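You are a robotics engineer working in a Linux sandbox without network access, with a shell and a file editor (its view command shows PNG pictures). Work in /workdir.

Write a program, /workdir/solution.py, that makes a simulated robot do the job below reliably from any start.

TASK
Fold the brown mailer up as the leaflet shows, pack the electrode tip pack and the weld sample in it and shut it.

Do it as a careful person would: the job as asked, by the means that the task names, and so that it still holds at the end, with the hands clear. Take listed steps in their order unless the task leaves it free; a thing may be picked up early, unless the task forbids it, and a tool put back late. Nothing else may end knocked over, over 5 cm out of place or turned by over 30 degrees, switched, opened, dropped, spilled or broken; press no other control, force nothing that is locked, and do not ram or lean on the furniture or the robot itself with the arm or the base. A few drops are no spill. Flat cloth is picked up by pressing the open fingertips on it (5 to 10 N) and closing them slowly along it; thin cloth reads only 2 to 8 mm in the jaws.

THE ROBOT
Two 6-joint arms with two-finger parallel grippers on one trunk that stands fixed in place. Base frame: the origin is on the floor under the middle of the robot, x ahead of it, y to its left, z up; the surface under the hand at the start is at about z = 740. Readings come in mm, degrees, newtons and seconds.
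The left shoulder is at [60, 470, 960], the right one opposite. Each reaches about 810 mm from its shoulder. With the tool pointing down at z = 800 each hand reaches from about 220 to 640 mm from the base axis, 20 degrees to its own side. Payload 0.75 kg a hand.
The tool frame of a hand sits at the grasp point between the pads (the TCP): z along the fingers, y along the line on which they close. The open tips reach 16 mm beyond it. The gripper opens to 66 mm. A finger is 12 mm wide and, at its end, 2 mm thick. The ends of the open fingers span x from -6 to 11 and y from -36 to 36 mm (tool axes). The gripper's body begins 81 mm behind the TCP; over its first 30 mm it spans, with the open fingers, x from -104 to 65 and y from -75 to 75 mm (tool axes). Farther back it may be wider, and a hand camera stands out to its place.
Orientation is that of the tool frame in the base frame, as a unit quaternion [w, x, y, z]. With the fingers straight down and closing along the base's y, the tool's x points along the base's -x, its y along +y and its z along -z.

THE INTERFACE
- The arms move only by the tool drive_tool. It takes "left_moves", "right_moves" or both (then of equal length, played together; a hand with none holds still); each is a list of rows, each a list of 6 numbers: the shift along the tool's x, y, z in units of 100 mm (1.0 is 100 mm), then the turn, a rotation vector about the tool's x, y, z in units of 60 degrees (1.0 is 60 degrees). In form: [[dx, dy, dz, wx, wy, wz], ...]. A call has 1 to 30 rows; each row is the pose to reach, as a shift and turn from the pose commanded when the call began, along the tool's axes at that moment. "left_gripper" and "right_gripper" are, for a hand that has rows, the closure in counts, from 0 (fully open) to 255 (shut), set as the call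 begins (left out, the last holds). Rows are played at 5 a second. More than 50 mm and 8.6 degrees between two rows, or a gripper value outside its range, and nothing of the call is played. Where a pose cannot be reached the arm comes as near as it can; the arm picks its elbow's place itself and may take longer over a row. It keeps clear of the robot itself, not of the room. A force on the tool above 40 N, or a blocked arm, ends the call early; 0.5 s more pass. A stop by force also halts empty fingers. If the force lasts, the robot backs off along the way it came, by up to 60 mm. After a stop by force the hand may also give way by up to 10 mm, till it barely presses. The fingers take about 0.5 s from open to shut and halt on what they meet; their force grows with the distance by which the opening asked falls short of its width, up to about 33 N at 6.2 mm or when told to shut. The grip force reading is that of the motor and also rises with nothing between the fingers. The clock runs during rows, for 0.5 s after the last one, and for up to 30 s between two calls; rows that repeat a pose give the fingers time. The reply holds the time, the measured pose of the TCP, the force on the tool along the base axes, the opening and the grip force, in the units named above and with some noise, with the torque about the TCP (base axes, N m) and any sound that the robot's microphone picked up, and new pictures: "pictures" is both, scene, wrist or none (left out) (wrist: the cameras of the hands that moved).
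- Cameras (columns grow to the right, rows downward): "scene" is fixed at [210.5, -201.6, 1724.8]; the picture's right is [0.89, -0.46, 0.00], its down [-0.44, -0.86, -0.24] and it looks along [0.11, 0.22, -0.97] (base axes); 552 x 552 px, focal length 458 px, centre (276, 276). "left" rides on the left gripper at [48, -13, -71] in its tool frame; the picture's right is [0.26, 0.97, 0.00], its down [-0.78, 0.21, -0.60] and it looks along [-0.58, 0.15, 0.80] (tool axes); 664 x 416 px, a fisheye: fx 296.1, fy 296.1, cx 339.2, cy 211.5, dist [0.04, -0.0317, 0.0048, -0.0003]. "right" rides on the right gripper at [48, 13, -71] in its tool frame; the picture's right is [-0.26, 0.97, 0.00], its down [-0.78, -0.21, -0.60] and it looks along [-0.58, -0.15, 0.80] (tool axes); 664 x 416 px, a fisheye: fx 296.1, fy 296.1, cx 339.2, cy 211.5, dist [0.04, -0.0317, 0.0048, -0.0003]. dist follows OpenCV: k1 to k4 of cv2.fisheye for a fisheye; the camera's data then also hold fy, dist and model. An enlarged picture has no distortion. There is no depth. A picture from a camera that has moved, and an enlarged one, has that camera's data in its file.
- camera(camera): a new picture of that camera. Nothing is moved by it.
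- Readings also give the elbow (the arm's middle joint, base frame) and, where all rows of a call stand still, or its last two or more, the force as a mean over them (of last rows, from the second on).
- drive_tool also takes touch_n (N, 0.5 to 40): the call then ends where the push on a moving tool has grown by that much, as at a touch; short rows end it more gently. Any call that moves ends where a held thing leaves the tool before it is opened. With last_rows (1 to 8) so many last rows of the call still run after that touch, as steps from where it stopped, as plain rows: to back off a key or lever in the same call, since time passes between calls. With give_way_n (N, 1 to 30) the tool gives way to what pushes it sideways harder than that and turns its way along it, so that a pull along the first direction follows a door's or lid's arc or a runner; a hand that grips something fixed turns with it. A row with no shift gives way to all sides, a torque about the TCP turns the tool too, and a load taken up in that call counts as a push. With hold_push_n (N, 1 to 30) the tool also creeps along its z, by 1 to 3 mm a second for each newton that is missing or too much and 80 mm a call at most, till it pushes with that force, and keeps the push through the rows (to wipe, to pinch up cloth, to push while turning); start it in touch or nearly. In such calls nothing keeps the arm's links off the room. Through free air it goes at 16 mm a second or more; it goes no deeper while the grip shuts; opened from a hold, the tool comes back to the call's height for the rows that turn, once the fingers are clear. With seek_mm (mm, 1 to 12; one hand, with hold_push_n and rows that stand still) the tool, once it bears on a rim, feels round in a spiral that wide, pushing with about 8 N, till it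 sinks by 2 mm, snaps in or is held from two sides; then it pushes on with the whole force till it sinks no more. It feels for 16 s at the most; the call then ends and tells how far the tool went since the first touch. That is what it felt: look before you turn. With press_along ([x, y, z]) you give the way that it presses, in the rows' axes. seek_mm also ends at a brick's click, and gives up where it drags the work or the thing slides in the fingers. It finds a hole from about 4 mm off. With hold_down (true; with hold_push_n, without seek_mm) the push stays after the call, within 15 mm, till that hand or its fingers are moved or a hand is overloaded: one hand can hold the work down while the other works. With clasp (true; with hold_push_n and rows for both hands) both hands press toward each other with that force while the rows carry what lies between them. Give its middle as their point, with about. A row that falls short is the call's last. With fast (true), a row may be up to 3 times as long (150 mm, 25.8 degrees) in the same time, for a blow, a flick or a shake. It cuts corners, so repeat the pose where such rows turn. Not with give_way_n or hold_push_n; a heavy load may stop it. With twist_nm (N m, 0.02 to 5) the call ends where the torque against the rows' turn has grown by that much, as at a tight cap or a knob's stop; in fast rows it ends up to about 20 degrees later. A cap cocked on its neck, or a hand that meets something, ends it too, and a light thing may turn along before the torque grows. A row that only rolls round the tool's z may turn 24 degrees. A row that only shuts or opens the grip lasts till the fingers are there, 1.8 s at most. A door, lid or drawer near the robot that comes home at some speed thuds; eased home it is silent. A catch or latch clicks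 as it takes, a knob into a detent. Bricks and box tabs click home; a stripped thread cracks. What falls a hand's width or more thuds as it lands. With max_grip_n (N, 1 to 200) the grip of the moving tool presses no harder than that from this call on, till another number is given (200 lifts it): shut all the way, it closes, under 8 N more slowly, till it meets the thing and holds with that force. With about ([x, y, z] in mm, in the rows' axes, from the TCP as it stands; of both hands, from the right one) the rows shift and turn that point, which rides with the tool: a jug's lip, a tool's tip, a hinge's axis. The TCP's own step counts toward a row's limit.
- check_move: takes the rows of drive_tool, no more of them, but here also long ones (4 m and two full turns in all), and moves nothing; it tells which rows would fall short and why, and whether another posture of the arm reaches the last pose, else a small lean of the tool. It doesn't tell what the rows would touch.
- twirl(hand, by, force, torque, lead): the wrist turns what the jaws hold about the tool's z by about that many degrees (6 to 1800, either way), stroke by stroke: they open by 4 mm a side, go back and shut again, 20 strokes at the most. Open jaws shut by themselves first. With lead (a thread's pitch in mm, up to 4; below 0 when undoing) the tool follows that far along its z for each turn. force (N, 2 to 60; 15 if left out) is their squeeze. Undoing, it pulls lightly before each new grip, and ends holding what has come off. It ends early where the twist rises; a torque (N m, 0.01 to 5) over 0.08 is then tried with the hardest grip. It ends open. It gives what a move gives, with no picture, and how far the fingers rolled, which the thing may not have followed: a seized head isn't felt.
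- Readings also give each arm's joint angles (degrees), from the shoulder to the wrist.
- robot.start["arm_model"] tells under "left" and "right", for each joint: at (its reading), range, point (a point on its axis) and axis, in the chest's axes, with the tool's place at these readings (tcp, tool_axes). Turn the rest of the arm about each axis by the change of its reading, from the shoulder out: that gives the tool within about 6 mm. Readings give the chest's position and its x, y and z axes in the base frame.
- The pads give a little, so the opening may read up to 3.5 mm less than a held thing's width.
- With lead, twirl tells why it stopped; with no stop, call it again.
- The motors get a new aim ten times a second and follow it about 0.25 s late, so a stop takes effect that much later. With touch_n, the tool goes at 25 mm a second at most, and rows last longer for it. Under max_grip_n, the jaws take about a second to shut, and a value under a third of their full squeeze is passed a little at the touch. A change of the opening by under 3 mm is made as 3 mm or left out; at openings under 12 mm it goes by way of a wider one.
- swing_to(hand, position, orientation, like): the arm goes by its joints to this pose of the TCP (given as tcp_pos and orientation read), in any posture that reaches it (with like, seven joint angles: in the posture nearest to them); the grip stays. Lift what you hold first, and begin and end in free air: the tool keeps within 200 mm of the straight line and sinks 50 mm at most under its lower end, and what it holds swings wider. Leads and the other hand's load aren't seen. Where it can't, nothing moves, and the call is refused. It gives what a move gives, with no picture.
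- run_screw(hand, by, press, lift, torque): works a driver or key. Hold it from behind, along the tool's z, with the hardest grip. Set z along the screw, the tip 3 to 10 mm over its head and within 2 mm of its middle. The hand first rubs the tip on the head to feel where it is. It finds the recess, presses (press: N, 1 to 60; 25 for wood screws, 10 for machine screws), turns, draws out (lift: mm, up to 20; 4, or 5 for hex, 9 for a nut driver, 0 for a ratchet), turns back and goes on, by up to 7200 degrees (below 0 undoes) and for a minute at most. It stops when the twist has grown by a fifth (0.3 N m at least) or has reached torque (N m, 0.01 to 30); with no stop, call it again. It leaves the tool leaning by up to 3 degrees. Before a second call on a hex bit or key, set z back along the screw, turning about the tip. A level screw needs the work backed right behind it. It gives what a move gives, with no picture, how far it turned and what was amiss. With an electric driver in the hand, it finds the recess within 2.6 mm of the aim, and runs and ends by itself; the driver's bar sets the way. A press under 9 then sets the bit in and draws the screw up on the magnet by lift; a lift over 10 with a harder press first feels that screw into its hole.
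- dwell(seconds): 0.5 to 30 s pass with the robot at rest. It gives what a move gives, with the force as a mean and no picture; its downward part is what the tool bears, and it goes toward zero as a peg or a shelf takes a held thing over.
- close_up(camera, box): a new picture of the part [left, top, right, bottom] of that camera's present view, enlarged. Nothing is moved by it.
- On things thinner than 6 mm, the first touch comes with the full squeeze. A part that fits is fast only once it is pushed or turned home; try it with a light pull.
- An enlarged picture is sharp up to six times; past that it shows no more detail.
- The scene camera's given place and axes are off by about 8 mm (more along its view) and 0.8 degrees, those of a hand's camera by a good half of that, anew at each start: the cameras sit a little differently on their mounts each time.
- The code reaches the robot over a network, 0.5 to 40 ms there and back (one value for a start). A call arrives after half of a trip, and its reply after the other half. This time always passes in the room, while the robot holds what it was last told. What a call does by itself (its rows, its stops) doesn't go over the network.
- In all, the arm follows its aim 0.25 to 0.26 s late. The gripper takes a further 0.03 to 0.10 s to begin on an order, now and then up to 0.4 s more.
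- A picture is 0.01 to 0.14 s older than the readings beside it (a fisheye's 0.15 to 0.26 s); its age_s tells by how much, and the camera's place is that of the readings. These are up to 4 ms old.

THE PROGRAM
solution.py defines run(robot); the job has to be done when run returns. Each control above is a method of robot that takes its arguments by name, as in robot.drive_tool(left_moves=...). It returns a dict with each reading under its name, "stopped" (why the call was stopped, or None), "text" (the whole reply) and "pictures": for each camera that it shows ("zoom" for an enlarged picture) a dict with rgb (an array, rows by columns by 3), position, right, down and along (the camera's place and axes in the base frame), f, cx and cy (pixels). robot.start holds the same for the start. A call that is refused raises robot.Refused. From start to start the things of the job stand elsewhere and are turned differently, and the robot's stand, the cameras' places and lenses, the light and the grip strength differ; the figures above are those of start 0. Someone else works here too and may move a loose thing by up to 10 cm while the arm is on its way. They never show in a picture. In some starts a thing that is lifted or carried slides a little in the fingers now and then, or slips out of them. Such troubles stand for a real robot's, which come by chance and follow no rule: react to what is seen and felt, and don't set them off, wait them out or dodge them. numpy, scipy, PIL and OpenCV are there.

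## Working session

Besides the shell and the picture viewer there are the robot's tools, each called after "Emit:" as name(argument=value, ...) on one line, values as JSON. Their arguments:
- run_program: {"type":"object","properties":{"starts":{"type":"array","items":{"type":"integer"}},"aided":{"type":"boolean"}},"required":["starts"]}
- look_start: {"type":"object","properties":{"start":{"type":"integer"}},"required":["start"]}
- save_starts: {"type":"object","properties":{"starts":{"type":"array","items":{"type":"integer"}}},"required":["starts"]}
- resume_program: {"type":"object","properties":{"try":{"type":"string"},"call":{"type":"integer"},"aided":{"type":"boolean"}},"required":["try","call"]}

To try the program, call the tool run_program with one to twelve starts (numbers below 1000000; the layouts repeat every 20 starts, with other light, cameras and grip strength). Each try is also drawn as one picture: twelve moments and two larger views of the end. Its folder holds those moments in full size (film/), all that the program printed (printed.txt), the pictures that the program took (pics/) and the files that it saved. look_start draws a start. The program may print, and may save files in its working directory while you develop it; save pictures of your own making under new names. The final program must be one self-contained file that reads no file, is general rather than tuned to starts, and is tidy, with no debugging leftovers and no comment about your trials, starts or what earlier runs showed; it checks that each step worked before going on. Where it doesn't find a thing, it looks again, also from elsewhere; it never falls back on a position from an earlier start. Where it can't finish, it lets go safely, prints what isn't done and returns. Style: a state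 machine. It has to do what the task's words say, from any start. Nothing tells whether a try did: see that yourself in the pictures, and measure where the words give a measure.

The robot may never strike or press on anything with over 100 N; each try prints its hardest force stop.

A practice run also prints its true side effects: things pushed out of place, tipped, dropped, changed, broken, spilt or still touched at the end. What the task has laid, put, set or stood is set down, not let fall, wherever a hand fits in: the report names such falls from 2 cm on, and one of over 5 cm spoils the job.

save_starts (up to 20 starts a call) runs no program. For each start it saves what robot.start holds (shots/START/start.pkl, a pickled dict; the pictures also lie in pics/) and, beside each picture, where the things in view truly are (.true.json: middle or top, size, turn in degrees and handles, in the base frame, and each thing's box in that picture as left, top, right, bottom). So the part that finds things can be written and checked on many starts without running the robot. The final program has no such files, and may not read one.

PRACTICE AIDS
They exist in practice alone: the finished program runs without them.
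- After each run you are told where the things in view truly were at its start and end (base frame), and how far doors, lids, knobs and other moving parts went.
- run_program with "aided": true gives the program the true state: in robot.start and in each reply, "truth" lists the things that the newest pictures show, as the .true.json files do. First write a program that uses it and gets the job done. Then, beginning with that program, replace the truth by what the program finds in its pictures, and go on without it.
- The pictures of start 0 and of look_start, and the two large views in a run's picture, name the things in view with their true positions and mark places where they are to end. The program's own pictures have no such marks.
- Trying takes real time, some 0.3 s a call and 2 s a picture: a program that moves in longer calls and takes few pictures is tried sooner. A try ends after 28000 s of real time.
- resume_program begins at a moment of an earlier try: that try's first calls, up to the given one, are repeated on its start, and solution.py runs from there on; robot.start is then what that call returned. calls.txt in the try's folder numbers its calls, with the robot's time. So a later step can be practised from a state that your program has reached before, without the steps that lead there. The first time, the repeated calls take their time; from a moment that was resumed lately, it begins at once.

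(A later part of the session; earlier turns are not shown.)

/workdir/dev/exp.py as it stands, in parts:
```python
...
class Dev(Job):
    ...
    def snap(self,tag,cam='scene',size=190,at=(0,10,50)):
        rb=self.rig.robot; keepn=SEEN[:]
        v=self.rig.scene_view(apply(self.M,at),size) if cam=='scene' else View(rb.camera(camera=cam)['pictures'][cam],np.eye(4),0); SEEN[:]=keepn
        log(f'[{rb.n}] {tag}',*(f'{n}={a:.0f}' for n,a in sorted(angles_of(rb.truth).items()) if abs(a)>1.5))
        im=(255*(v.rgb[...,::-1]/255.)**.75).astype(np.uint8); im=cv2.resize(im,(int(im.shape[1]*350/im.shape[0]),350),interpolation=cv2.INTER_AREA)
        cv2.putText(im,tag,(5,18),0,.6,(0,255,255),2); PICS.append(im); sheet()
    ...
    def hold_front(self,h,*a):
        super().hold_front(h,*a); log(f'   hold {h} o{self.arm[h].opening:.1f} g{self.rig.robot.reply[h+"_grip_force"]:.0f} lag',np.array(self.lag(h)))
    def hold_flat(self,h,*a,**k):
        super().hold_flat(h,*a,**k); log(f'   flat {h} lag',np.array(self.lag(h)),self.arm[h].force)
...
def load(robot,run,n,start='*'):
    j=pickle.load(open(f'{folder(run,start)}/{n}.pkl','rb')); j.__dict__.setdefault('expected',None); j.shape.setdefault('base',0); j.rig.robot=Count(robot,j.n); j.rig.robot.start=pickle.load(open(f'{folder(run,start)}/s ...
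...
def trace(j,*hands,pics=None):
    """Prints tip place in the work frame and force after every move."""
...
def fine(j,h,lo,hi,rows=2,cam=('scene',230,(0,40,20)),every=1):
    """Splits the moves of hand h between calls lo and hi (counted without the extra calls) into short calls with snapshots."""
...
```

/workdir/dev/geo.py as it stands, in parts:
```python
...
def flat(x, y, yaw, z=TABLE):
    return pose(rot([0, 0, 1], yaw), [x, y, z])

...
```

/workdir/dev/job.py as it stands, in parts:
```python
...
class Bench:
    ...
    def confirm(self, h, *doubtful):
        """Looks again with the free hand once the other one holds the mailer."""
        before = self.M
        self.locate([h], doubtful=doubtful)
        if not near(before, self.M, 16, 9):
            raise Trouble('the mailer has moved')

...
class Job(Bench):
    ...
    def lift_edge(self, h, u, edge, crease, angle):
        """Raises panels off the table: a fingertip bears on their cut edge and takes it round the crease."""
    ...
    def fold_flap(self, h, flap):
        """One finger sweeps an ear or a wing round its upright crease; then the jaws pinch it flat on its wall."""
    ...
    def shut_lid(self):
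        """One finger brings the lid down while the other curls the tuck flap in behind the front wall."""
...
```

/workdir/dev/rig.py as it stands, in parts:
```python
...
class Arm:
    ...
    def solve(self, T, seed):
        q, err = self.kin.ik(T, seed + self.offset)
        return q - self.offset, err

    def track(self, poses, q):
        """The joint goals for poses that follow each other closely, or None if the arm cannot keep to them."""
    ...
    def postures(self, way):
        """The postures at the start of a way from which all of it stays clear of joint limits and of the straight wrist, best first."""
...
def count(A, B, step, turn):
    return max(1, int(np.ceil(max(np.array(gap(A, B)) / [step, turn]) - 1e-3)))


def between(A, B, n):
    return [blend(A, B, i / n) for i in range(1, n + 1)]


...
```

```bash
cd /workdir; sed -n 70,113p dev/dry.py; cat > /tmp/feas.py <<'E'
import sys; sys.path.insert(0,'/workdir/dev')
from exp import *
class R: 
    start=pickle.load(open('/workdir/runs/053_start24/start.pkl','rb')); Refused=Exception
import os; os.makedirs('/tmp/dry',exist_ok=True); os.chdir('/tmp/dry')
j=load(R,53,607,24)
class Stop(Exception): pass
W={}
def begin(h,*way): W['w']=way; W['h']=h; raise Stop
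j.hold_rim=lambda h:None; j.confirm=lambda h:None; j.begin=begin
try: j.shut_lid()
except Stop: pass
a=j.arm['right']; way=W['w']
print(a.kin.range)
poses=[T for A,B in zip(way,way[1:]) for T in between(A,B,count(A,B,40,8))]
tried=[]
for w in a.WRISTS:
    q,e=a.solve(way[0],np.r_[50,30,90,w])
    if e>.5 or any(np.abs(q-o).max()<5 for o in tried): continue
    tried.append(q); print('start',q)
    for i,T in enumerate(poses):
        n,e=a.solve(T,q); 
        if i%3==0 or e>1: print(i,n,round(e,1))
        q=n
        if e>1: break
E
python3 /tmp/feas.py
```

```text
        T=a.kin.fk(q+a.offset); note('J5',abs(q[4]),16 if not mark else -1)
        for p,P in hand(h,op).items():
            P=apply(T,P)
            if p!='finger' or mark: note(p+'-table',P[:,2].min()-740,25 if mark else 18)
            note(p+'-plate',np.linalg.norm(np.c_[np.maximum(P[:,0]-185,0),np.maximum(P[:,2]-825,0)],axis=1).min(),30)
            note(p+'-easel',(600+.45*(P[:,2]-740)-P[:,0]).min(),15); note('hands',other.query(apply(To,P),distance_upper_bound=50)[0].min(),40)
            for nm,F in FR.items():
                if p!='finger' or mark or nm[:4] in('wing','lid','tuck'): note(p+'-'+nm,PP[nm].query(apply(F,P),distance_upper_bound=20)[0].min(),12)
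m=Mock(); J=None
oc=Arm.commands
def cm(self,qs): m.want[self.side]=qs[-1]; m.goals[self.side]=qs; return oc(self,qs)
Arm.commands=cm
import job
TR=m.start['truth']
def cal(self):
    self.M=mailer_of(TR); self.gauge=np.eye(4); self.lid_hand='left' if abs(yaw_of(self.M))<=95 else 'right'
    for h in SIDES: self.rest(h)
Dev.calibrate=cal
job.fit_mailer=lambda views,M,shapes,d,r=0:(M,dict(shapes[0]))
ITEMS=[flat(*t['centre'][:2],t['yaw']) for n_ in (PACK,WELD) for t in TR if t['name']==n_]
def si(views,around,reach,taken):
    if reach<150: return 1,around@flat(0,0,90,0)
    return next(((1,T) for T in ITEMS if np.linalg.norm(taken[:,:2]-T[:2,3],axis=1).min()>10),(0,around))
job.search_item=si; job.orange_share=lambda v,T:-T[1,3]
Dev.check_grip=lambda *a:None
def step(self,state):
    global J; J=self; t=m.t
    def act():
        try: state.action()
        except Trouble as t: print('! TROUBLE',state.aim,t)
    Job.step(self,state._replace(action=act))
    if self.runs[state.aim]>1: print('! again',state.aim)
Dev.step=step; exp.log=lambda *a:None
job.overlap=lambda v,M,s:(s['base'],0)
os.makedirs('/tmp/dry',exist_ok=True); os.chdir('/tmp/dry')
import io,contextlib
buf=io.StringIO()
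try:
    with contextlib.redirect_stdout(buf): runpy.run_path('/workdir/solution.py')['run'](m)
finally:
    print(n,f'{m.t:.0f}s',*(l for l in buf.getvalue().split('\n') if l.startswith(('!','not'))))
    for w,L in LOG.items():
        if len(sys.argv)<3: L={k:d for k,d in L.items() if not k.startswith('finger-') and (k!='J5' or d<13) and (d<8 or k.endswith(('plate','easel','hands')) and d<20)}
        if L: print('  ',w+':',*(f'{k}={d:.0f}' for k,d in L.items()))
[[-175.  175.]
 [-104.   70.]
 [   2.  178.]
 [-175.  175.]
 [-105.  126.]
 [-175.  175.]]
start [ 13.5  57.2  54.2  79.5  89.4 -73.8]
0 [ 16.9  61.1  48.7  80.6  86.7 -71.5] 0.0
2 [ 23.3  69.5  28.5  81.5  82.5 -62.3] 41.9
start [  13.5   57.2   54.2 -100.5  -89.3  106.2]
0 [ 16.9  61.1  48.7 -99.4 -86.6 108.5] 0.0
2 [ 23.3  69.5  28.5 -98.5 -82.4 117.7] 42.0
```

```bash
cd /workdir; cat > /tmp/feas.py <<'E'
import sys; sys.path.insert(0,'/workdir/dev')
from exp import *
class R: 
    start=pickle.load(open('/workdir/runs/053_start24/start.pkl','rb')); Refused=Exception
import os; os.makedirs('/tmp/dry',exist_ok=True); os.chdir('/tmp/dry')
for n in range(20):
    s=pickle.load(open(f'/workdir/shots/{n}/start.pkl','rb')); print(n,s['chest position'],np.array(s['chest axes'])[0],end='; ')
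j=load(R,53,607,24)
class Stop(Exception): pass
W={}
def begin(h,*way): W['w']=way; W['h']=h; raise Stop
j.hold_rim=lambda h:None; j.confirm=lambda h:None; j.begin=begin
a=j.arm['right']
print()
for yaw in (-98,-90,-82):
  for y in (-20,0,20):
    out=[]
    for x in range(350,411,10):
        j.M=flat(x,y,yaw)
        try: j.shut_lid()
        except Stop: pass
        way=W['w']; poses=[T for A,B in zip(way,way[1:]) for T in between(A,B,count(A,B,40,8))]
        q,e=a.solve(way[0],np.array([13,57,54,80,89,-74.])); Q=a.track(poses,q)
        out.append('   -   ' if Q is None else f'{np.array(Q)[:,1].max():3.0f}/{np.array(Q)[:,2].min():3.0f}')
    print(yaw,f'{y:4d}',*out)
E
python3 /tmp/feas.py
```

```text
0 [0.1, 0.0, 959.9] [ 1. -0.  0.]; 1 [-0.0, -0.1, 960.0] [ 1. -0.  0.]; 2 [-0.2, -0.1, 959.9] [ 1. -0.  0.]; 3 [0.1, -0.0, 960.0] [ 1. -0.  0.]; 4 [0.0, 0.1, 960.0] [ 1. -0.  0.]; 5 [0.1, -0.2, 959.9] [ 1. -0.  0.]; 6 [0.1, -0.0, 960.2] [ 1. -0.  0.]; 7 [0.1, -0.0, 960.0] [ 1. -0.  0.]; 8 [-0.0, 0.1, 960.0] [ 1. -0.  0.]; 9 [0.1, 0.0, 960.1] [ 1. -0.  0.]; 10 [-0.1, 0.2, 959.8] [ 1. -0.  0.]; 11 [-0.1, 0.1, 960.0] [1. 0. 0.]; 12 [0.1, -0.1, 960.0] [1. 0. 0.]; 13 [-0.0, 0.0, 960.1] [ 1. -0.  0.]; 14 [0.2, 0.0, 960.2] [ 1. -0.  0.]; 15 [0.1, 0.3, 959.9] [ 1. -0.  0.]; 16 [0.1, 0.0, 960.0] [1. 0. 0.]; 17 [-0.1, 0.1, 960.0] [ 1. -0.  0.]; 18 [-0.0, 0.1, 960.0] [1. 0. 0.]; 19 [-0.1, 0.1, 960.0] [ 1. -0.  0.]; 
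-98  -20    -       -       -       -       -     50/ 77  51/ 74
-98    0    -       -       -       -       -     51/ 75  53/ 71
-98   20    -       -       -       -       -       -     54/ 68
-90  -20  49/ 78  51/ 75  52/ 72  54/ 68  56/ 64  58/ 60  60/ 56
-90    0  51/ 76  52/ 72  54/ 69  56/ 65  58/ 61  60/ 57  62/ 52
-90   20  52/ 73  54/ 69  55/ 65  57/ 62  59/ 57  62/ 53  64/ 47
-82  -20  57/ 62  59/ 58  61/ 53  64/ 48  67/ 42    -       -   
-82    0  59/ 58  61/ 54  63/ 49  66/ 43    -       -       -   
-82   20  61/ 54  63/ 49  66/ 43  69/ 36    -       -       -   
```

```bash
cd /workdir; cat >> /tmp/feas.py <<'E'
for M in (flat(380,0,-98),flat(380,0,-90),flat(380,0,-94)):
    j.M=M
    try: j.shut_lid()
    except Stop: pass
    way=W['w']; poses=[T for A,B in zip(way,way[1:]) for T in between(A,B,count(A,B,40,8))]
    q,e=a.solve(way[0],np.array([13,57,54,80,89,-74.]))
    print(len(a.postures(way)))
    for i,T in enumerate(poses):
        n,e=a.solve(T,q)
        if i%4==0 or e>1: print(i,n,round(e,1))
        q=n
        if e>1: break
E
python3 /tmp/feas.py | tail -n +11
```

```text
0
0 [ 13.3  41.8  88.4  90.1  73.2 -90.2] 0.0
4 [ 23.4  42.1  85.6  89.6  66.2 -85. ] 0.0
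8 [ 31.4  32.1  93.3  75.3  57.6 -81.6] 0.0
12 [ 41.8  25.7 106.   73.3  34.5 -93.8] 0.0
16 [  41.9   28.1  106.5   78.2   30.4 -102.5] 0.0
20 [  52.8   25.5  118.5  151.1   14.  -178.1] 17.2
2
0 [ 14.7  48.5  74.5  84.5  79.4 -83.5] 0.0
4 [ 23.6  49.   71.5  82.9  73.5 -78.3] 0.0
8 [ 30.5  37.2  83.6  69.6  66.1 -79.9] 0.0
12 [ 39.3  28.5 100.9  67.8  42.7 -95.5] 0.0
16 [  39.4   30.7  101.4   71.3   38.4 -102.9] 0.0
20 [  48.3   26.2  117.1  122.2   19.  -164.3] 0.0
24 [  42.6   29.6  108.4   79.4   35.5 -109.3] 0.0
2
0 [ 14.   45.   81.7  87.1  76.2 -86.9] 0.0
4 [ 23.4  45.4  78.9  86.   69.7 -81.7] 0.0
8 [ 30.9  34.6  88.6  72.3  61.8 -80.7] 0.0
12 [ 40.5  27.  103.6  70.5  38.6 -94.7] 0.0
16 [  40.6   29.3  104.1   74.6   34.4 -102.6] 0.0
20 [  50.5   25.7  118.   135.    16.2 -172.4] 0.0
24 [  44.2   28.6  110.3   83.9   31.7 -109.6] 0.0
```

```bash
cd /workdir; cat > solution.py <<'E'
import sys; sys.path.insert(0,'/workdir/dev')
from exp import *
def run(robot):
    j=load(robot,53,139,24); trace(j,'right')
    h='right'; holder='left'
    j.hold_flat(holder, 28, 64); j.confirm(h)
    fine(j,h,149,153,2,('right',),1)
    j.lift_edge(h, 28, 104.3, -46.5, 23)
    j.snap('end')
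E
grep -n "raise the front" -A8 runs/053_start33/log.txt | cut -c1-150 | head -40;  grep -n "raise the front" -A5 runs/053_start24/log.txt | cut -c1-150; sed -n 140,160p runs/053_start24/calls.txt | cut -c1-200
```

```text
11:[123 150s] raise the front wall
12-   flat right lag [0.1 1.3] [12.7 10.6  5.3]
13-   see[130] 2 (360,70,-176) err [0.5 0.3] -0.1
14-   flat right lag [-1.2  1.3] [6.  8.3 5.6]
15-   flat right lag [-1.1  1. ] [ 5.3  5.  14.3]
16-   see[169] 3 (357,67,-176) err [0.5 0.3] -0.0 base=-0 front=0/0 back=-0/0
17:[169 232s] raise the front wall
18-   flat right lag [-1.8  1.2] [ 7.4  8.1 14.9]
19-   see[176] 2 (358,68,-176) err [ 1.1 -0. ] -0.1
20-   flat right lag [-2.   1.1] [ 0.2 -1.8 16.8]
21-   flat right lag [-1.   1.3] [13.8 12.7 10.4]
22-   see[215] 3 (355,65,-176) err [0.9 0.3] 0.3 base=2 front=0/0 back=1/2
23:[215 313s] raise the front wall
24-   flat right lag [-1.4  1. ] [5.9 6.8 9.5]
25-   see[222] 2 (355,65,-176) err [0.4 0.4] 0.3
26-   flat right lag [-1.2  1. ] [ 9.8 12.5 11.4]
27-   flat right lag [-1.3  1.1] [ 8.   7.1 13.8]
28-   see[261] 3 (354,63,-176) err [0.9 0.5] 0.1 base=7 front=85/84 back=6/7
29-[261 396s] raise the back wall
30-   flat left lag [-0.2  2.8] [ 9.6 -2.6 18.4]
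31-   see[268] 2 (354,63,-176) err [0.8 0.9] -0.2 back=7/7
13:[139 164s] raise the front wall
14-   flat left lag [-2.3  2.4] [ 3.2 -3.8 20.3]
15-   see[146] 2 (361,-57,0) err [-0.6 -0.2] -0.1
16-   flat left lag [-2.5  2.7] [ 11.9 -15.4  14.5]
17-   flat left lag [-3.   2.7] [ 10.3 -10.4  15.3]
18-   see[185] 3 (358,-54,1) err [-0.8 -0.2] -0.1 base=2 front=-0/0 back=3/2
19:[185 245s] raise the front wall
20-   flat left lag [-2.8  2.7] [ 6.5 -6.5 17.1]
21-   see[192] 2 (360,-57,1) err [-1.1 -0.3] -0.1
22-   flat left lag [-2.4  2.6] [ 1.2 -1.8 18. ]
23-   flat left lag [-2.6  2.6] [ 5.1 -5.6 16.2]
24-   see[231] 3 (360,-52,1) err [-0.9 -0.7] 0.1 base=7 front=84/84 back=7/7
140 166.0 s swing_to
141 167.7 s drive_tool
142 168.8 s drive_tool
143 170.1 s drive_tool
144 171.1 s dwell
145 171.1 s camera
146 171.1 s close_up
147 173.4 s swing_to
148 175.0 s drive_tool
149 176.5 s drive_tool
150 178.3 s drive_tool
151 180.0 s drive_tool
152 185.1 s drive_tool
153 187.1 s drive_tool
154 189.4 s drive_tool
155 191.6 s swing_to
156 193.5 s drive_tool
157 194.6 s drive_tool
158 198.0 s drive_tool
159 199.5 s drive_tool
160 200.6 s drive_tool
```

Emit:
resume_program(try="053_start24", call=139, aided=true)

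```text
start 24: the program ran to its end; ended at 203 s after 61 calls; force stops 0; side effects: lab mailer back is still touched; picture: runs/054_start24/film.png
truly, at the start (base frame, mm): brown mailer middle [433.0, 127.0, 741.0], turned -34.0 degrees; electrode tip pack middle [250.0, -223.0, 748.0], turned -62.0 degrees; brown mailer inside top [435.0, 130.0, 743.0], turned -34.0 degrees; weld sample middle [353.0, 367.0, 748.0], turned 144.0 degrees; brown mailer front wall middle [391.0, 65.0, 741.0], turned to 0.0 degrees (shut 90.0, open 0.0); brown mailer right front ear middle [474.0, 10.0, 741.0], turned to -0.0 degrees (shut 90.0, open 0.0); brown mailer left lid wing middle [440.0, 303.0, 741.0], turned to 0.0 degrees (shut 90.0, open 0.0); brown mailer left front ear middle [309.0, 122.0, 741.0], turned to -0.0 degrees (shut 90.0, open 0.0); brown mailer left back ear middle [392.0, 244.0, 741.0], turned to 0.0 degrees (shut 90.0, open 0.0); brown mailer right outer wall middle [526.0, 64.0, 741.0], turned to -0.0 degrees (shut 90.0, open 0.0); brown mailer lid middle [517.0, 251.0, 741.0], turned to -0.0 degrees (shut 90.0, open 0.0); brown mailer tuck flap middle [556.0, 309.0, 741.0], turned to -0.0 degrees (shut 90.0, open 0.0); brown mailer right wall top middle [553.0, 46.0, 741.0], turned to -0.0 degrees (shut 90.0, open 0.0); brown mailer back wall middle [476.0, 190.0, 741.0], turned to -0.0 degrees (shut 90.0, open 0.0); brown mailer left wall top middle [313.0, 208.0, 741.0], turned to -0.0 degrees (shut 90.0, open 0.0); brown mailer right inner wall middle [579.0, 28.0, 741.0], turned to -0.0 degrees (shut 90.0, open 0.0)
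truly, at the end (base frame, mm): brown mailer middle [360.0, -52.0, 744.0], turned 0.0 degrees; electrode tip pack middle [401.0, -383.0, 748.0], turned -89.0 degrees; brown mailer inside top [360.0, -48.0, 745.0], turned 0.0 degrees; weld sample middle [398.0, 389.0, 748.0], turned 91.0 degrees; brown mailer back wall middle [359.0, 24.0, 741.0], turned to 3.3 degrees (shut 90.0, open 0.0); brown mailer right back ear middle [459.0, 23.0, 742.0], turned to 0.6 degrees (shut 90.0, open 0.0); brown mailer lid middle [358.0, 98.0, 742.0], turned to 0.1 degrees (shut 90.0, open 0.0); brown mailer right lid wing middle [451.0, 98.0, 742.0], turned to 0.4 degrees (shut 90.0, open 0.0); brown mailer right outer wall middle [472.0, -51.0, 745.0], turned to 1.2 degrees (shut 90.0, open 0.0); brown mailer left back ear middle [259.0, 21.0, 742.0], turned to 0.3 degrees (shut 90.0, open 0.0); brown mailer front wall middle [360.0, -127.0, 749.0], turned to -0.0 degrees (shut 90.0, open 0.0); brown mailer right wall top middle [504.0, -50.0, 745.0], turned to 0.0 degrees (shut 90.0, open 0.0); brown mailer left lid wing middle [265.0, 96.0, 742.0], turned to 0.2 degrees (shut 90.0, open 0.0); brown mailer right front ear middle [460.0, -125.0, 748.0], turned to 0.1 degrees (shut 90.0, open 0.0); brown mailer tuck flap middle [358.0, 168.0, 742.0], turned to 0.2 degrees (shut 90.0, open 0.0); brown mailer left outer wall middle [247.0, -53.0, 745.0], turned to 1.0 degrees (shut 90.0, open 0.0)
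truly, parts that move: brown mailer front wall turns from 90 (shut) to 0 (open) degrees: 0 at the start, -0.1 to 7.1 on the way, -0 at the end; brown mailer right front ear turns from 90 (shut) to 0 (open) degrees: -0 at the start, -0 to 0.1 on the way, 0.1 at the end; brown mailer left lid wing turns from 90 (shut) to 0 (open) degrees: 0 at the start, 0 to 0.2 on the way, 0.2 at the end; brown mailer left front ear turns from 90 (shut) to 0 (open) degrees: -0 at the start, -0 to 0.1 on the way, 0.1 at the end; brown mailer left back ear turns from 90 (shut) to 0 (open) degrees: 0 at the start, 0 to 0.3 on the way, 0.3 at the end; brown mailer right outer wall turns from 90 (shut) to 0 (open) degrees: -0 at the start, -0 to 2.4 on the way, 1.2 at the end; brown mailer lid turns from 90 (shut) to 0 (open) degrees: -0 at the start, -0 to 0.1 on the way, 0.1 at the end; brown mailer tuck flap turns from 90 (shut) to 0 (open) degrees: -0 at the start, -0 to 0.2 on the way, 0.2 at the end
```

```bash
cd /workdir; cut -c1-150 runs/054_start24/log.txt
```

```text
141 r [  17 -116  221] e[ 2 -1  4] F[ 1  0 -5] o66
142 r [  18 -116  222] e[ 2 -1  5] F[ 1  2 -4] o66
143 r [  18 -116  222] e[2 0 5] F[ 0  2 -4] o66
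   flat left lag [-2.3  2.4] [ 3.3 -2.7 19.6]
   see[146] 2 (361,-57,0) err [-0.4 -0.5] 0.0
148 r [ 26 -88   9] e[-2  1 -4] F[4 3 4] o46
149 r [ 29 -89   5] e[ 1  1 -3] F[-9 -7  4] o46
[150] 149.0
151 r [ 29 -88   2] e[ 1  1 -1] F[-1  0  6] o46
[152] 149.2
153 r [ 29 -89   2] e[1 1 2] F[-3 -1 11] o46
[154] 149.4
155 r [ 30 -85   2] e[2 0 1] F[-11 -12  10] o47
[156] 150.0
157 r [ 31 -81   2] e[ 3 -2  1] F[-11 -14   9] o47
[158] 150.2
159 r [ 31 -80   2] e[ 3 -5  1] F[-12 -16  10] o48
[160] 150.4
161 r [ 31 -80   3] e[ 3 -6 -3] F[ 2 -6 -8] o47
[162] 151.0
163 r [ 31 -80   7] e[ 3 -6 -4] F[ 2 -7 -7] o47
[164] 151.2 back=2
165 r [ 31 -80  12] e[ 3 -6 -4] F[ 1 -8 -7] o47
[166] 151.4 back=4
167 r [ 31 -79  20] e[ 3 -7 -5] F[ 0 -7 -7] o47
[168] 152.0 back=6 front=2
169 r [ 31 -78  29] e[ 3 -6 -3] F[ 1 -7 -7] o47
[170] 152.2 back=9 front=4
171 r [ 31 -76  36] e[ 3 -6 -4] F[ 1 -6 -7] o47
[172] 152.4 back=11 front=5 outerR=2
173 r [ 31 -74  44] e[ 3 -6 -4] F[-1 -8 -7] o47
[174] 152.6 back=14 front=6 outerR=2
175 r [ 31 -72  51] e[ 3 -6 -3] F[-2 -7 -8] o47
[176] 152.8 back=16 front=7 outerR=2
177 r [ 31 -70  56] e[ 3 -5 -2] F[ 0 -5 -7] o47
[178] 152.10 back=18 front=7 outerR=2
179 r [ 31 -70  56] e[ 3 -5 -2] F[12  4 -2] o47
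[180] 152.12 back=18 front=7 outerR=2
181 r [ 31 -70  56] e[ 3 -5 -2] F[ 8  1 -2] o47
[182] 152.14 back=18 front=7 outerR=2
183 r [ 31 -70  55] e[ 3 -5 -3] F[11  5 -3] o47
[184] 152.16 back=18 front=7 outerR=2
185 r [ 31 -69  57] e[ 3 -5 -2] F[ 1 -5 -4] o48
[186] 152.18 back=18 front=7 outerR=2
187 r [ 31 -69  57] e[ 3 -4 -1] F[ 5 -2 -3] o48
[188] 152.20 back=18 front=7 outerR=2
189 r [ 31 -70  56] e[ 3 -5 -2] F[13  5 -3] o47
[190] 152.22 back=18 front=7 outerR=2
191 r [ 31 -73  48] e[ 3 -6 -3] F[4 0 5] o47
[192] 153.0 back=16 front=6 outerR=2
193 r [ 31 -76  33] e[ 3 -6 -3] F[ 4 -2  6] o47
[194] 153.2 back=10 front=4 outerR=2
195 r [ 30 -79  18] e[ 2 -6 -3] F[ 5 -1  5] o47
[196] 153.4 back=6 outerR=2
197 r [ 30 -79  12] e[ 2 -5 -2] F[ -6 -12   5] o47
[198] 153.6 back=4
199 r [  31 -112  114] e[3 0 0] F[-2 -1 -7] o46
[200] end back=3
```

View /workdir/view/a.png

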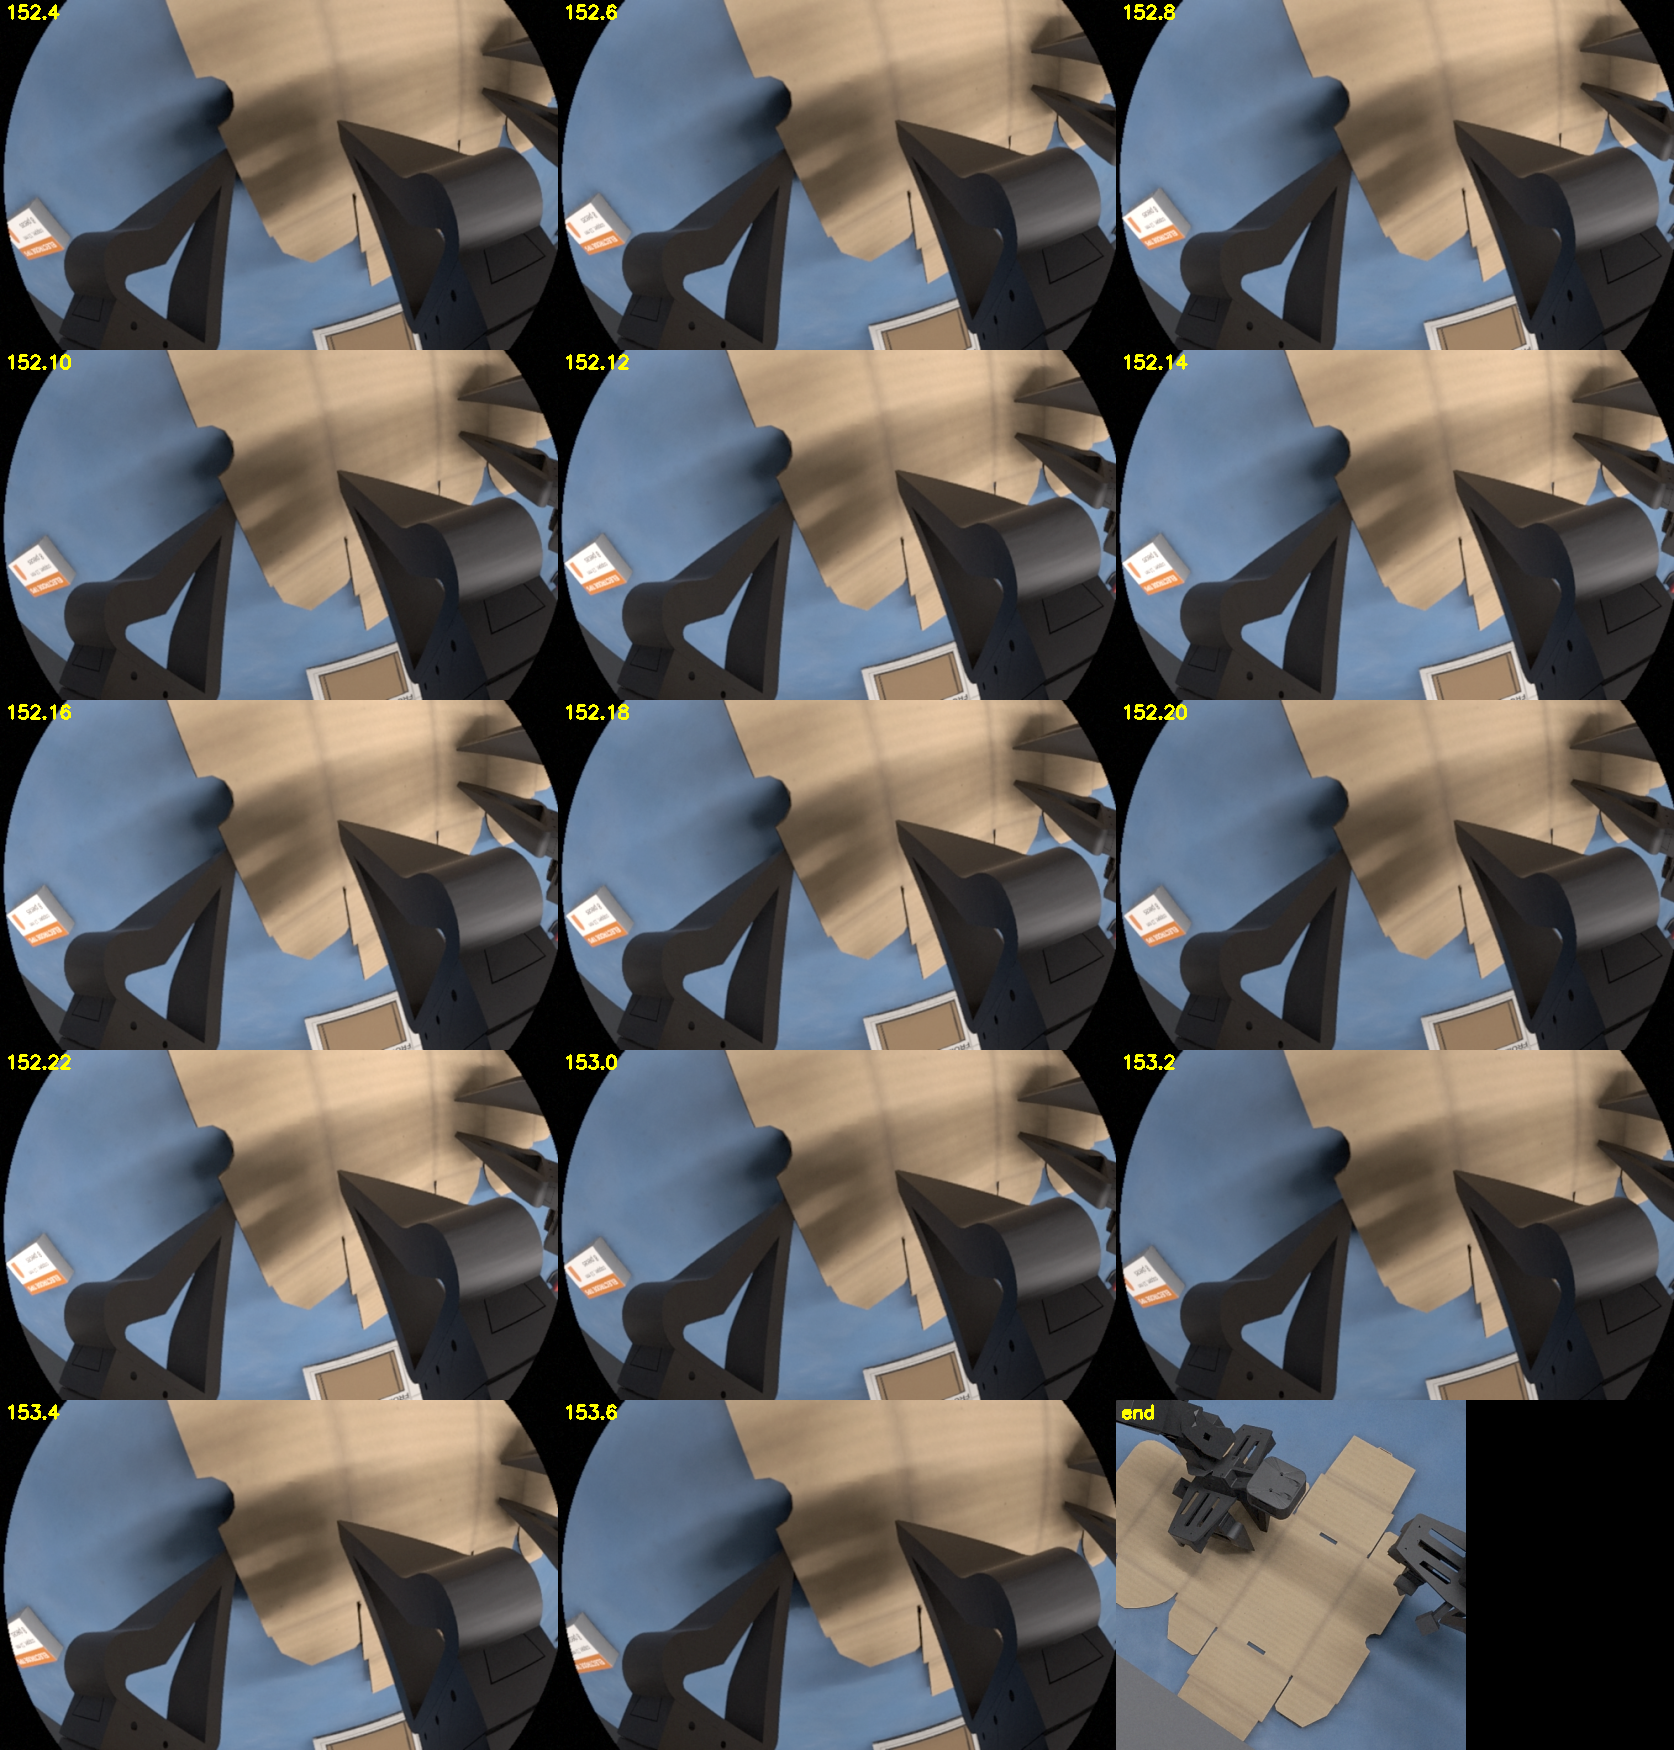

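```bash
cd /workdir; sed -n 311,330p runs/053_start24/calls.txt | tr '\n' ';'; cat > solution.py <<'E'
import sys; sys.path.insert(0,'/workdir/dev')
from exp import *
def run(robot):
    j=load(robot,53,310,24)
    j.hold_front('right'); j.confirm('left'); n=j.rig.robot.n; trace(j,'left')
    fine(j,'left',n+2,n+6,3,('left',),1)
    j.fold_flap('left','bear')
    j.snap('end')
E
```

```text
311 474.2 s swing_to;312 475.6 s drive_tool;313 476.9 s drive_tool;314 478.5 s drive_tool;315 479.4 s drive_tool;316 480.4 s dwell;317 480.4 s camera;318 480.4 s close_up;319 482.8 s swing_to;320 483.7 s swing_to;321 485.0 s drive_tool;322 489.1 s drive_tool;323 491.5 s drive_tool;324 492.6 s drive_tool;325 495.6 s drive_tool;326 496.5 s drive_tool;327 497.6 s drive_tool;328 499.3 s drive_tool;329 500.9 s swing_to;330 502.0 s drive_tool;
```

Emit:
resume_program(try="053_start24", call=310, aided=true)

```text
start 24: the program ran to its end; ended at 501 s after 36 calls; force stops 0; side effects: lab mailer front is still touched; picture: runs/055_start24/film.png
truly, at the start (base frame, mm): brown mailer middle [433.0, 127.0, 741.0], turned -34.0 degrees; electrode tip pack middle [250.0, -223.0, 748.0], turned -62.0 degrees; brown mailer inside top [435.0, 130.0, 743.0], turned -34.0 degrees; weld sample middle [353.0, 367.0, 748.0], turned 144.0 degrees; brown mailer front wall middle [391.0, 65.0, 741.0], turned to 0.0 degrees (shut 90.0, open 0.0); brown mailer right front ear middle [474.0, 10.0, 741.0], turned to -0.0 degrees (shut 90.0, open 0.0); brown mailer left lid wing middle [440.0, 303.0, 741.0], turned to 0.0 degrees (shut 90.0, open 0.0); brown mailer left front ear middle [309.0, 122.0, 741.0], turned to -0.0 degrees (shut 90.0, open 0.0); brown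 mailer left back ear middle [392.0, 244.0, 741.0], turned to 0.0 degrees (shut 90.0, open 0.0); brown mailer right outer wall middle [526.0, 64.0, 741.0], turned to -0.0 degrees (shut 90.0, open 0.0); brown mailer lid middle [517.0, 251.0, 741.0], turned to -0.0 degrees (shut 90.0, open 0.0); brown mailer tuck flap middle [556.0, 309.0, 741.0], turned to -0.0 degrees (shut 90.0, open 0.0); brown mailer right wall top middle [553.0, 46.0, 741.0], turned to -0.0 degrees (shut 90.0, open 0.0); brown mailer back wall middle [476.0, 190.0, 741.0], turned to -0.0 degrees (shut 90.0, open 0.0); brown mailer left wall top middle [313.0, 208.0, 741.0], turned to -0.0 degrees (shut 90.0, open 0.0); brown mailer right inner wall middle [579.0, 28.0, 741.0], turned to -0.0 degrees (shut 90.0, open 0.0)
truly, at the end (base frame, mm): brown mailer middle [373.0, -3.0, 741.0], turned -86.0 degrees; electrode tip pack middle [401.0, -383.0, 748.0], turned -89.0 degrees; brown mailer inside top [377.0, -3.0, 743.0], turned -86.0 degrees; weld sample middle [398.0, 389.0, 748.0], turned 91.0 degrees; brown mailer front wall middle [326.0, -6.0, 770.0], turned to 90.0 degrees (shut 90.0, open 0.0); brown mailer right front ear middle [332.0, -106.0, 769.0], turned to -0.8 degrees (shut 90.0, open 0.0); brown mailer right outer wall middle [380.0, -116.0, 742.0], turned to 0.4 degrees (shut 90.0, open 0.0); brown mailer back wall middle [421.0, 0.0, 771.0], turned to 87.4 degrees (shut 90.0, open 0.0); brown mailer left lid wing middle [419.0, 93.0, 844.0], turned to 0.3 degrees (shut 90.0, open 0.0); brown mailer right back ear middle [431.0, -99.0, 769.0], turned to -12.0 degrees (shut 90.0, open 0.0); brown mailer lid middle [425.0, 0.0, 844.0], turned to -1.1 degrees (shut 90.0, open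 0.0); brown mailer right lid wing middle [431.0, -93.0, 844.0], turned to -1.5 degrees (shut 90.0, open 0.0); brown mailer right wall top middle [382.0, -148.0, 742.0], turned to 0.2 degrees (shut 90.0, open 0.0); brown mailer left inner wall middle [362.0, 173.0, 742.0], turned to -0.0 degrees (shut 90.0, open 0.0); brown mailer left front ear middle [342.0, 73.0, 769.0], turned to 93.9 degrees (shut 90.0, open 0.0); brown mailer left back ear middle [411.0, 99.0, 769.0], turned to 10.8 degrees (shut 90.0, open 0.0)
truly, parts that move: brown mailer front wall turns from 90 (shut) to 0 (open) degrees: 0 at the start, -0.4 to 141.1 on the way, 90 at the end; brown mailer right front ear turns from 90 (shut) to 0 (open) degrees: -0 at the start, -13 to 0.1 on the way, -0.8 at the end; brown mailer left lid wing turns from 90 (shut) to 0 (open) degrees: 0 at the start, 0 to 0.3 on the way, 0.3 at the end; brown mailer left front ear turns from 90 (shut) to 0 (open) degrees: -0 at the start, -13 to 172 on the way, 93.9 at the end; brown mailer left back ear turns from 90 (shut) to 0 (open) degrees: 0 at the start, -26.4 to 26.4 on the way, 10.8 at the end; brown mailer right outer wall turns from 90 (shut) to 0 (open) degrees: -0 at the start, -0.3 to 2.5 on the way, 0.4 at the end; brown mailer lid turns from 90 (shut) to 0 (open) degrees: -0 at the start, -5.9 to 11.7 on the way, -1.1 at the end; brown mailer tuck flap turns from 90 (shut) to 0 (open) degrees: -0 at the start, -0 to 3.1 on the way, 1 at the end
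```

```bash
cd /workdir; cut -c1-150 runs/055_start24/log.txt
```

```text
   hold right o2.4 g22 lag [ 1.3 -0.1]
   see[318] 2 (380,-5,-88) err [-0.8  0.4] 0.2
321 l [ 94 153  55] e[ 0  0 -2] F[-7  4  4] o44
[322] 321.0 back=84 bearL=9 bearR=-12 front=89
323 l [ 93 140  38] e[-1  0 -2] F[-9  4  5] o44
[324] 321.3 back=84 bearL=9 bearR=-12 front=89
325 l [ 92 113  35] e[-1 -2 -2] F[-9  5  6] o44
[326] 322.0 back=84 bearL=9 bearR=-12 front=89
327 l [ 88 102  31] e[ 0  0 -4] F[ 9 -5 -8] o44
[328] 322.3 back=84 bearL=9 bearR=-12 fearL=94 front=89
329 l [ 67 110  35] e[1 1 0] F[10 -4 -8] o44
[330] 322.6 back=87 bearL=15 bearR=-12 fearL=94 front=89
331 l [ 54 104  35] e[8 5 0] F[11  2 -8] o43
[332] 322.9 back=96 bearL=26 fearL=94 front=90
333 l [59 88 37] e[19 11  2] F[-2 14  7] o43
[334] 322.12 back=97 bearL=26 fearL=94 front=93 lid=-3
335 l [63 74 34] e[17 14 -1] F[-4 18  8] o43
[336] 322.15 back=98 bearL=26 bearR=-12 fearL=94 front=93 lid=-3
337 l [47 61 33] e[ 2  1 -2] F[ 6 -2 -3] o0
[338] 323.0 back=98 bearL=19 bearR=-12 fearL=94 front=91
339 l [47 61 33] e[ 1  1 -2] F[ 7 -3 -7] o0
[340] 323.3 back=98 bearL=20 bearR=-12 fearL=94 front=91
341 l [47 61 33] e[ 1  1 -2] F[ 7 -2 -7] o0
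[342] 323.6 back=98 bearL=20 bearR=-12 fearL=94 front=91
343 l [55 69 34] e[10  9 -1] F[ 8  4 -7] o49
[344] 324.0 back=101 bearL=20 bearR=-12 fearL=94 front=93 lid=-6 wingR=-2
345 l [ 44 191 103] e[ 2  1 -2] F[ 8 -4 -6] o50
[346] end back=87 bearL=11 bearR=-12 fearL=94 front=90
```

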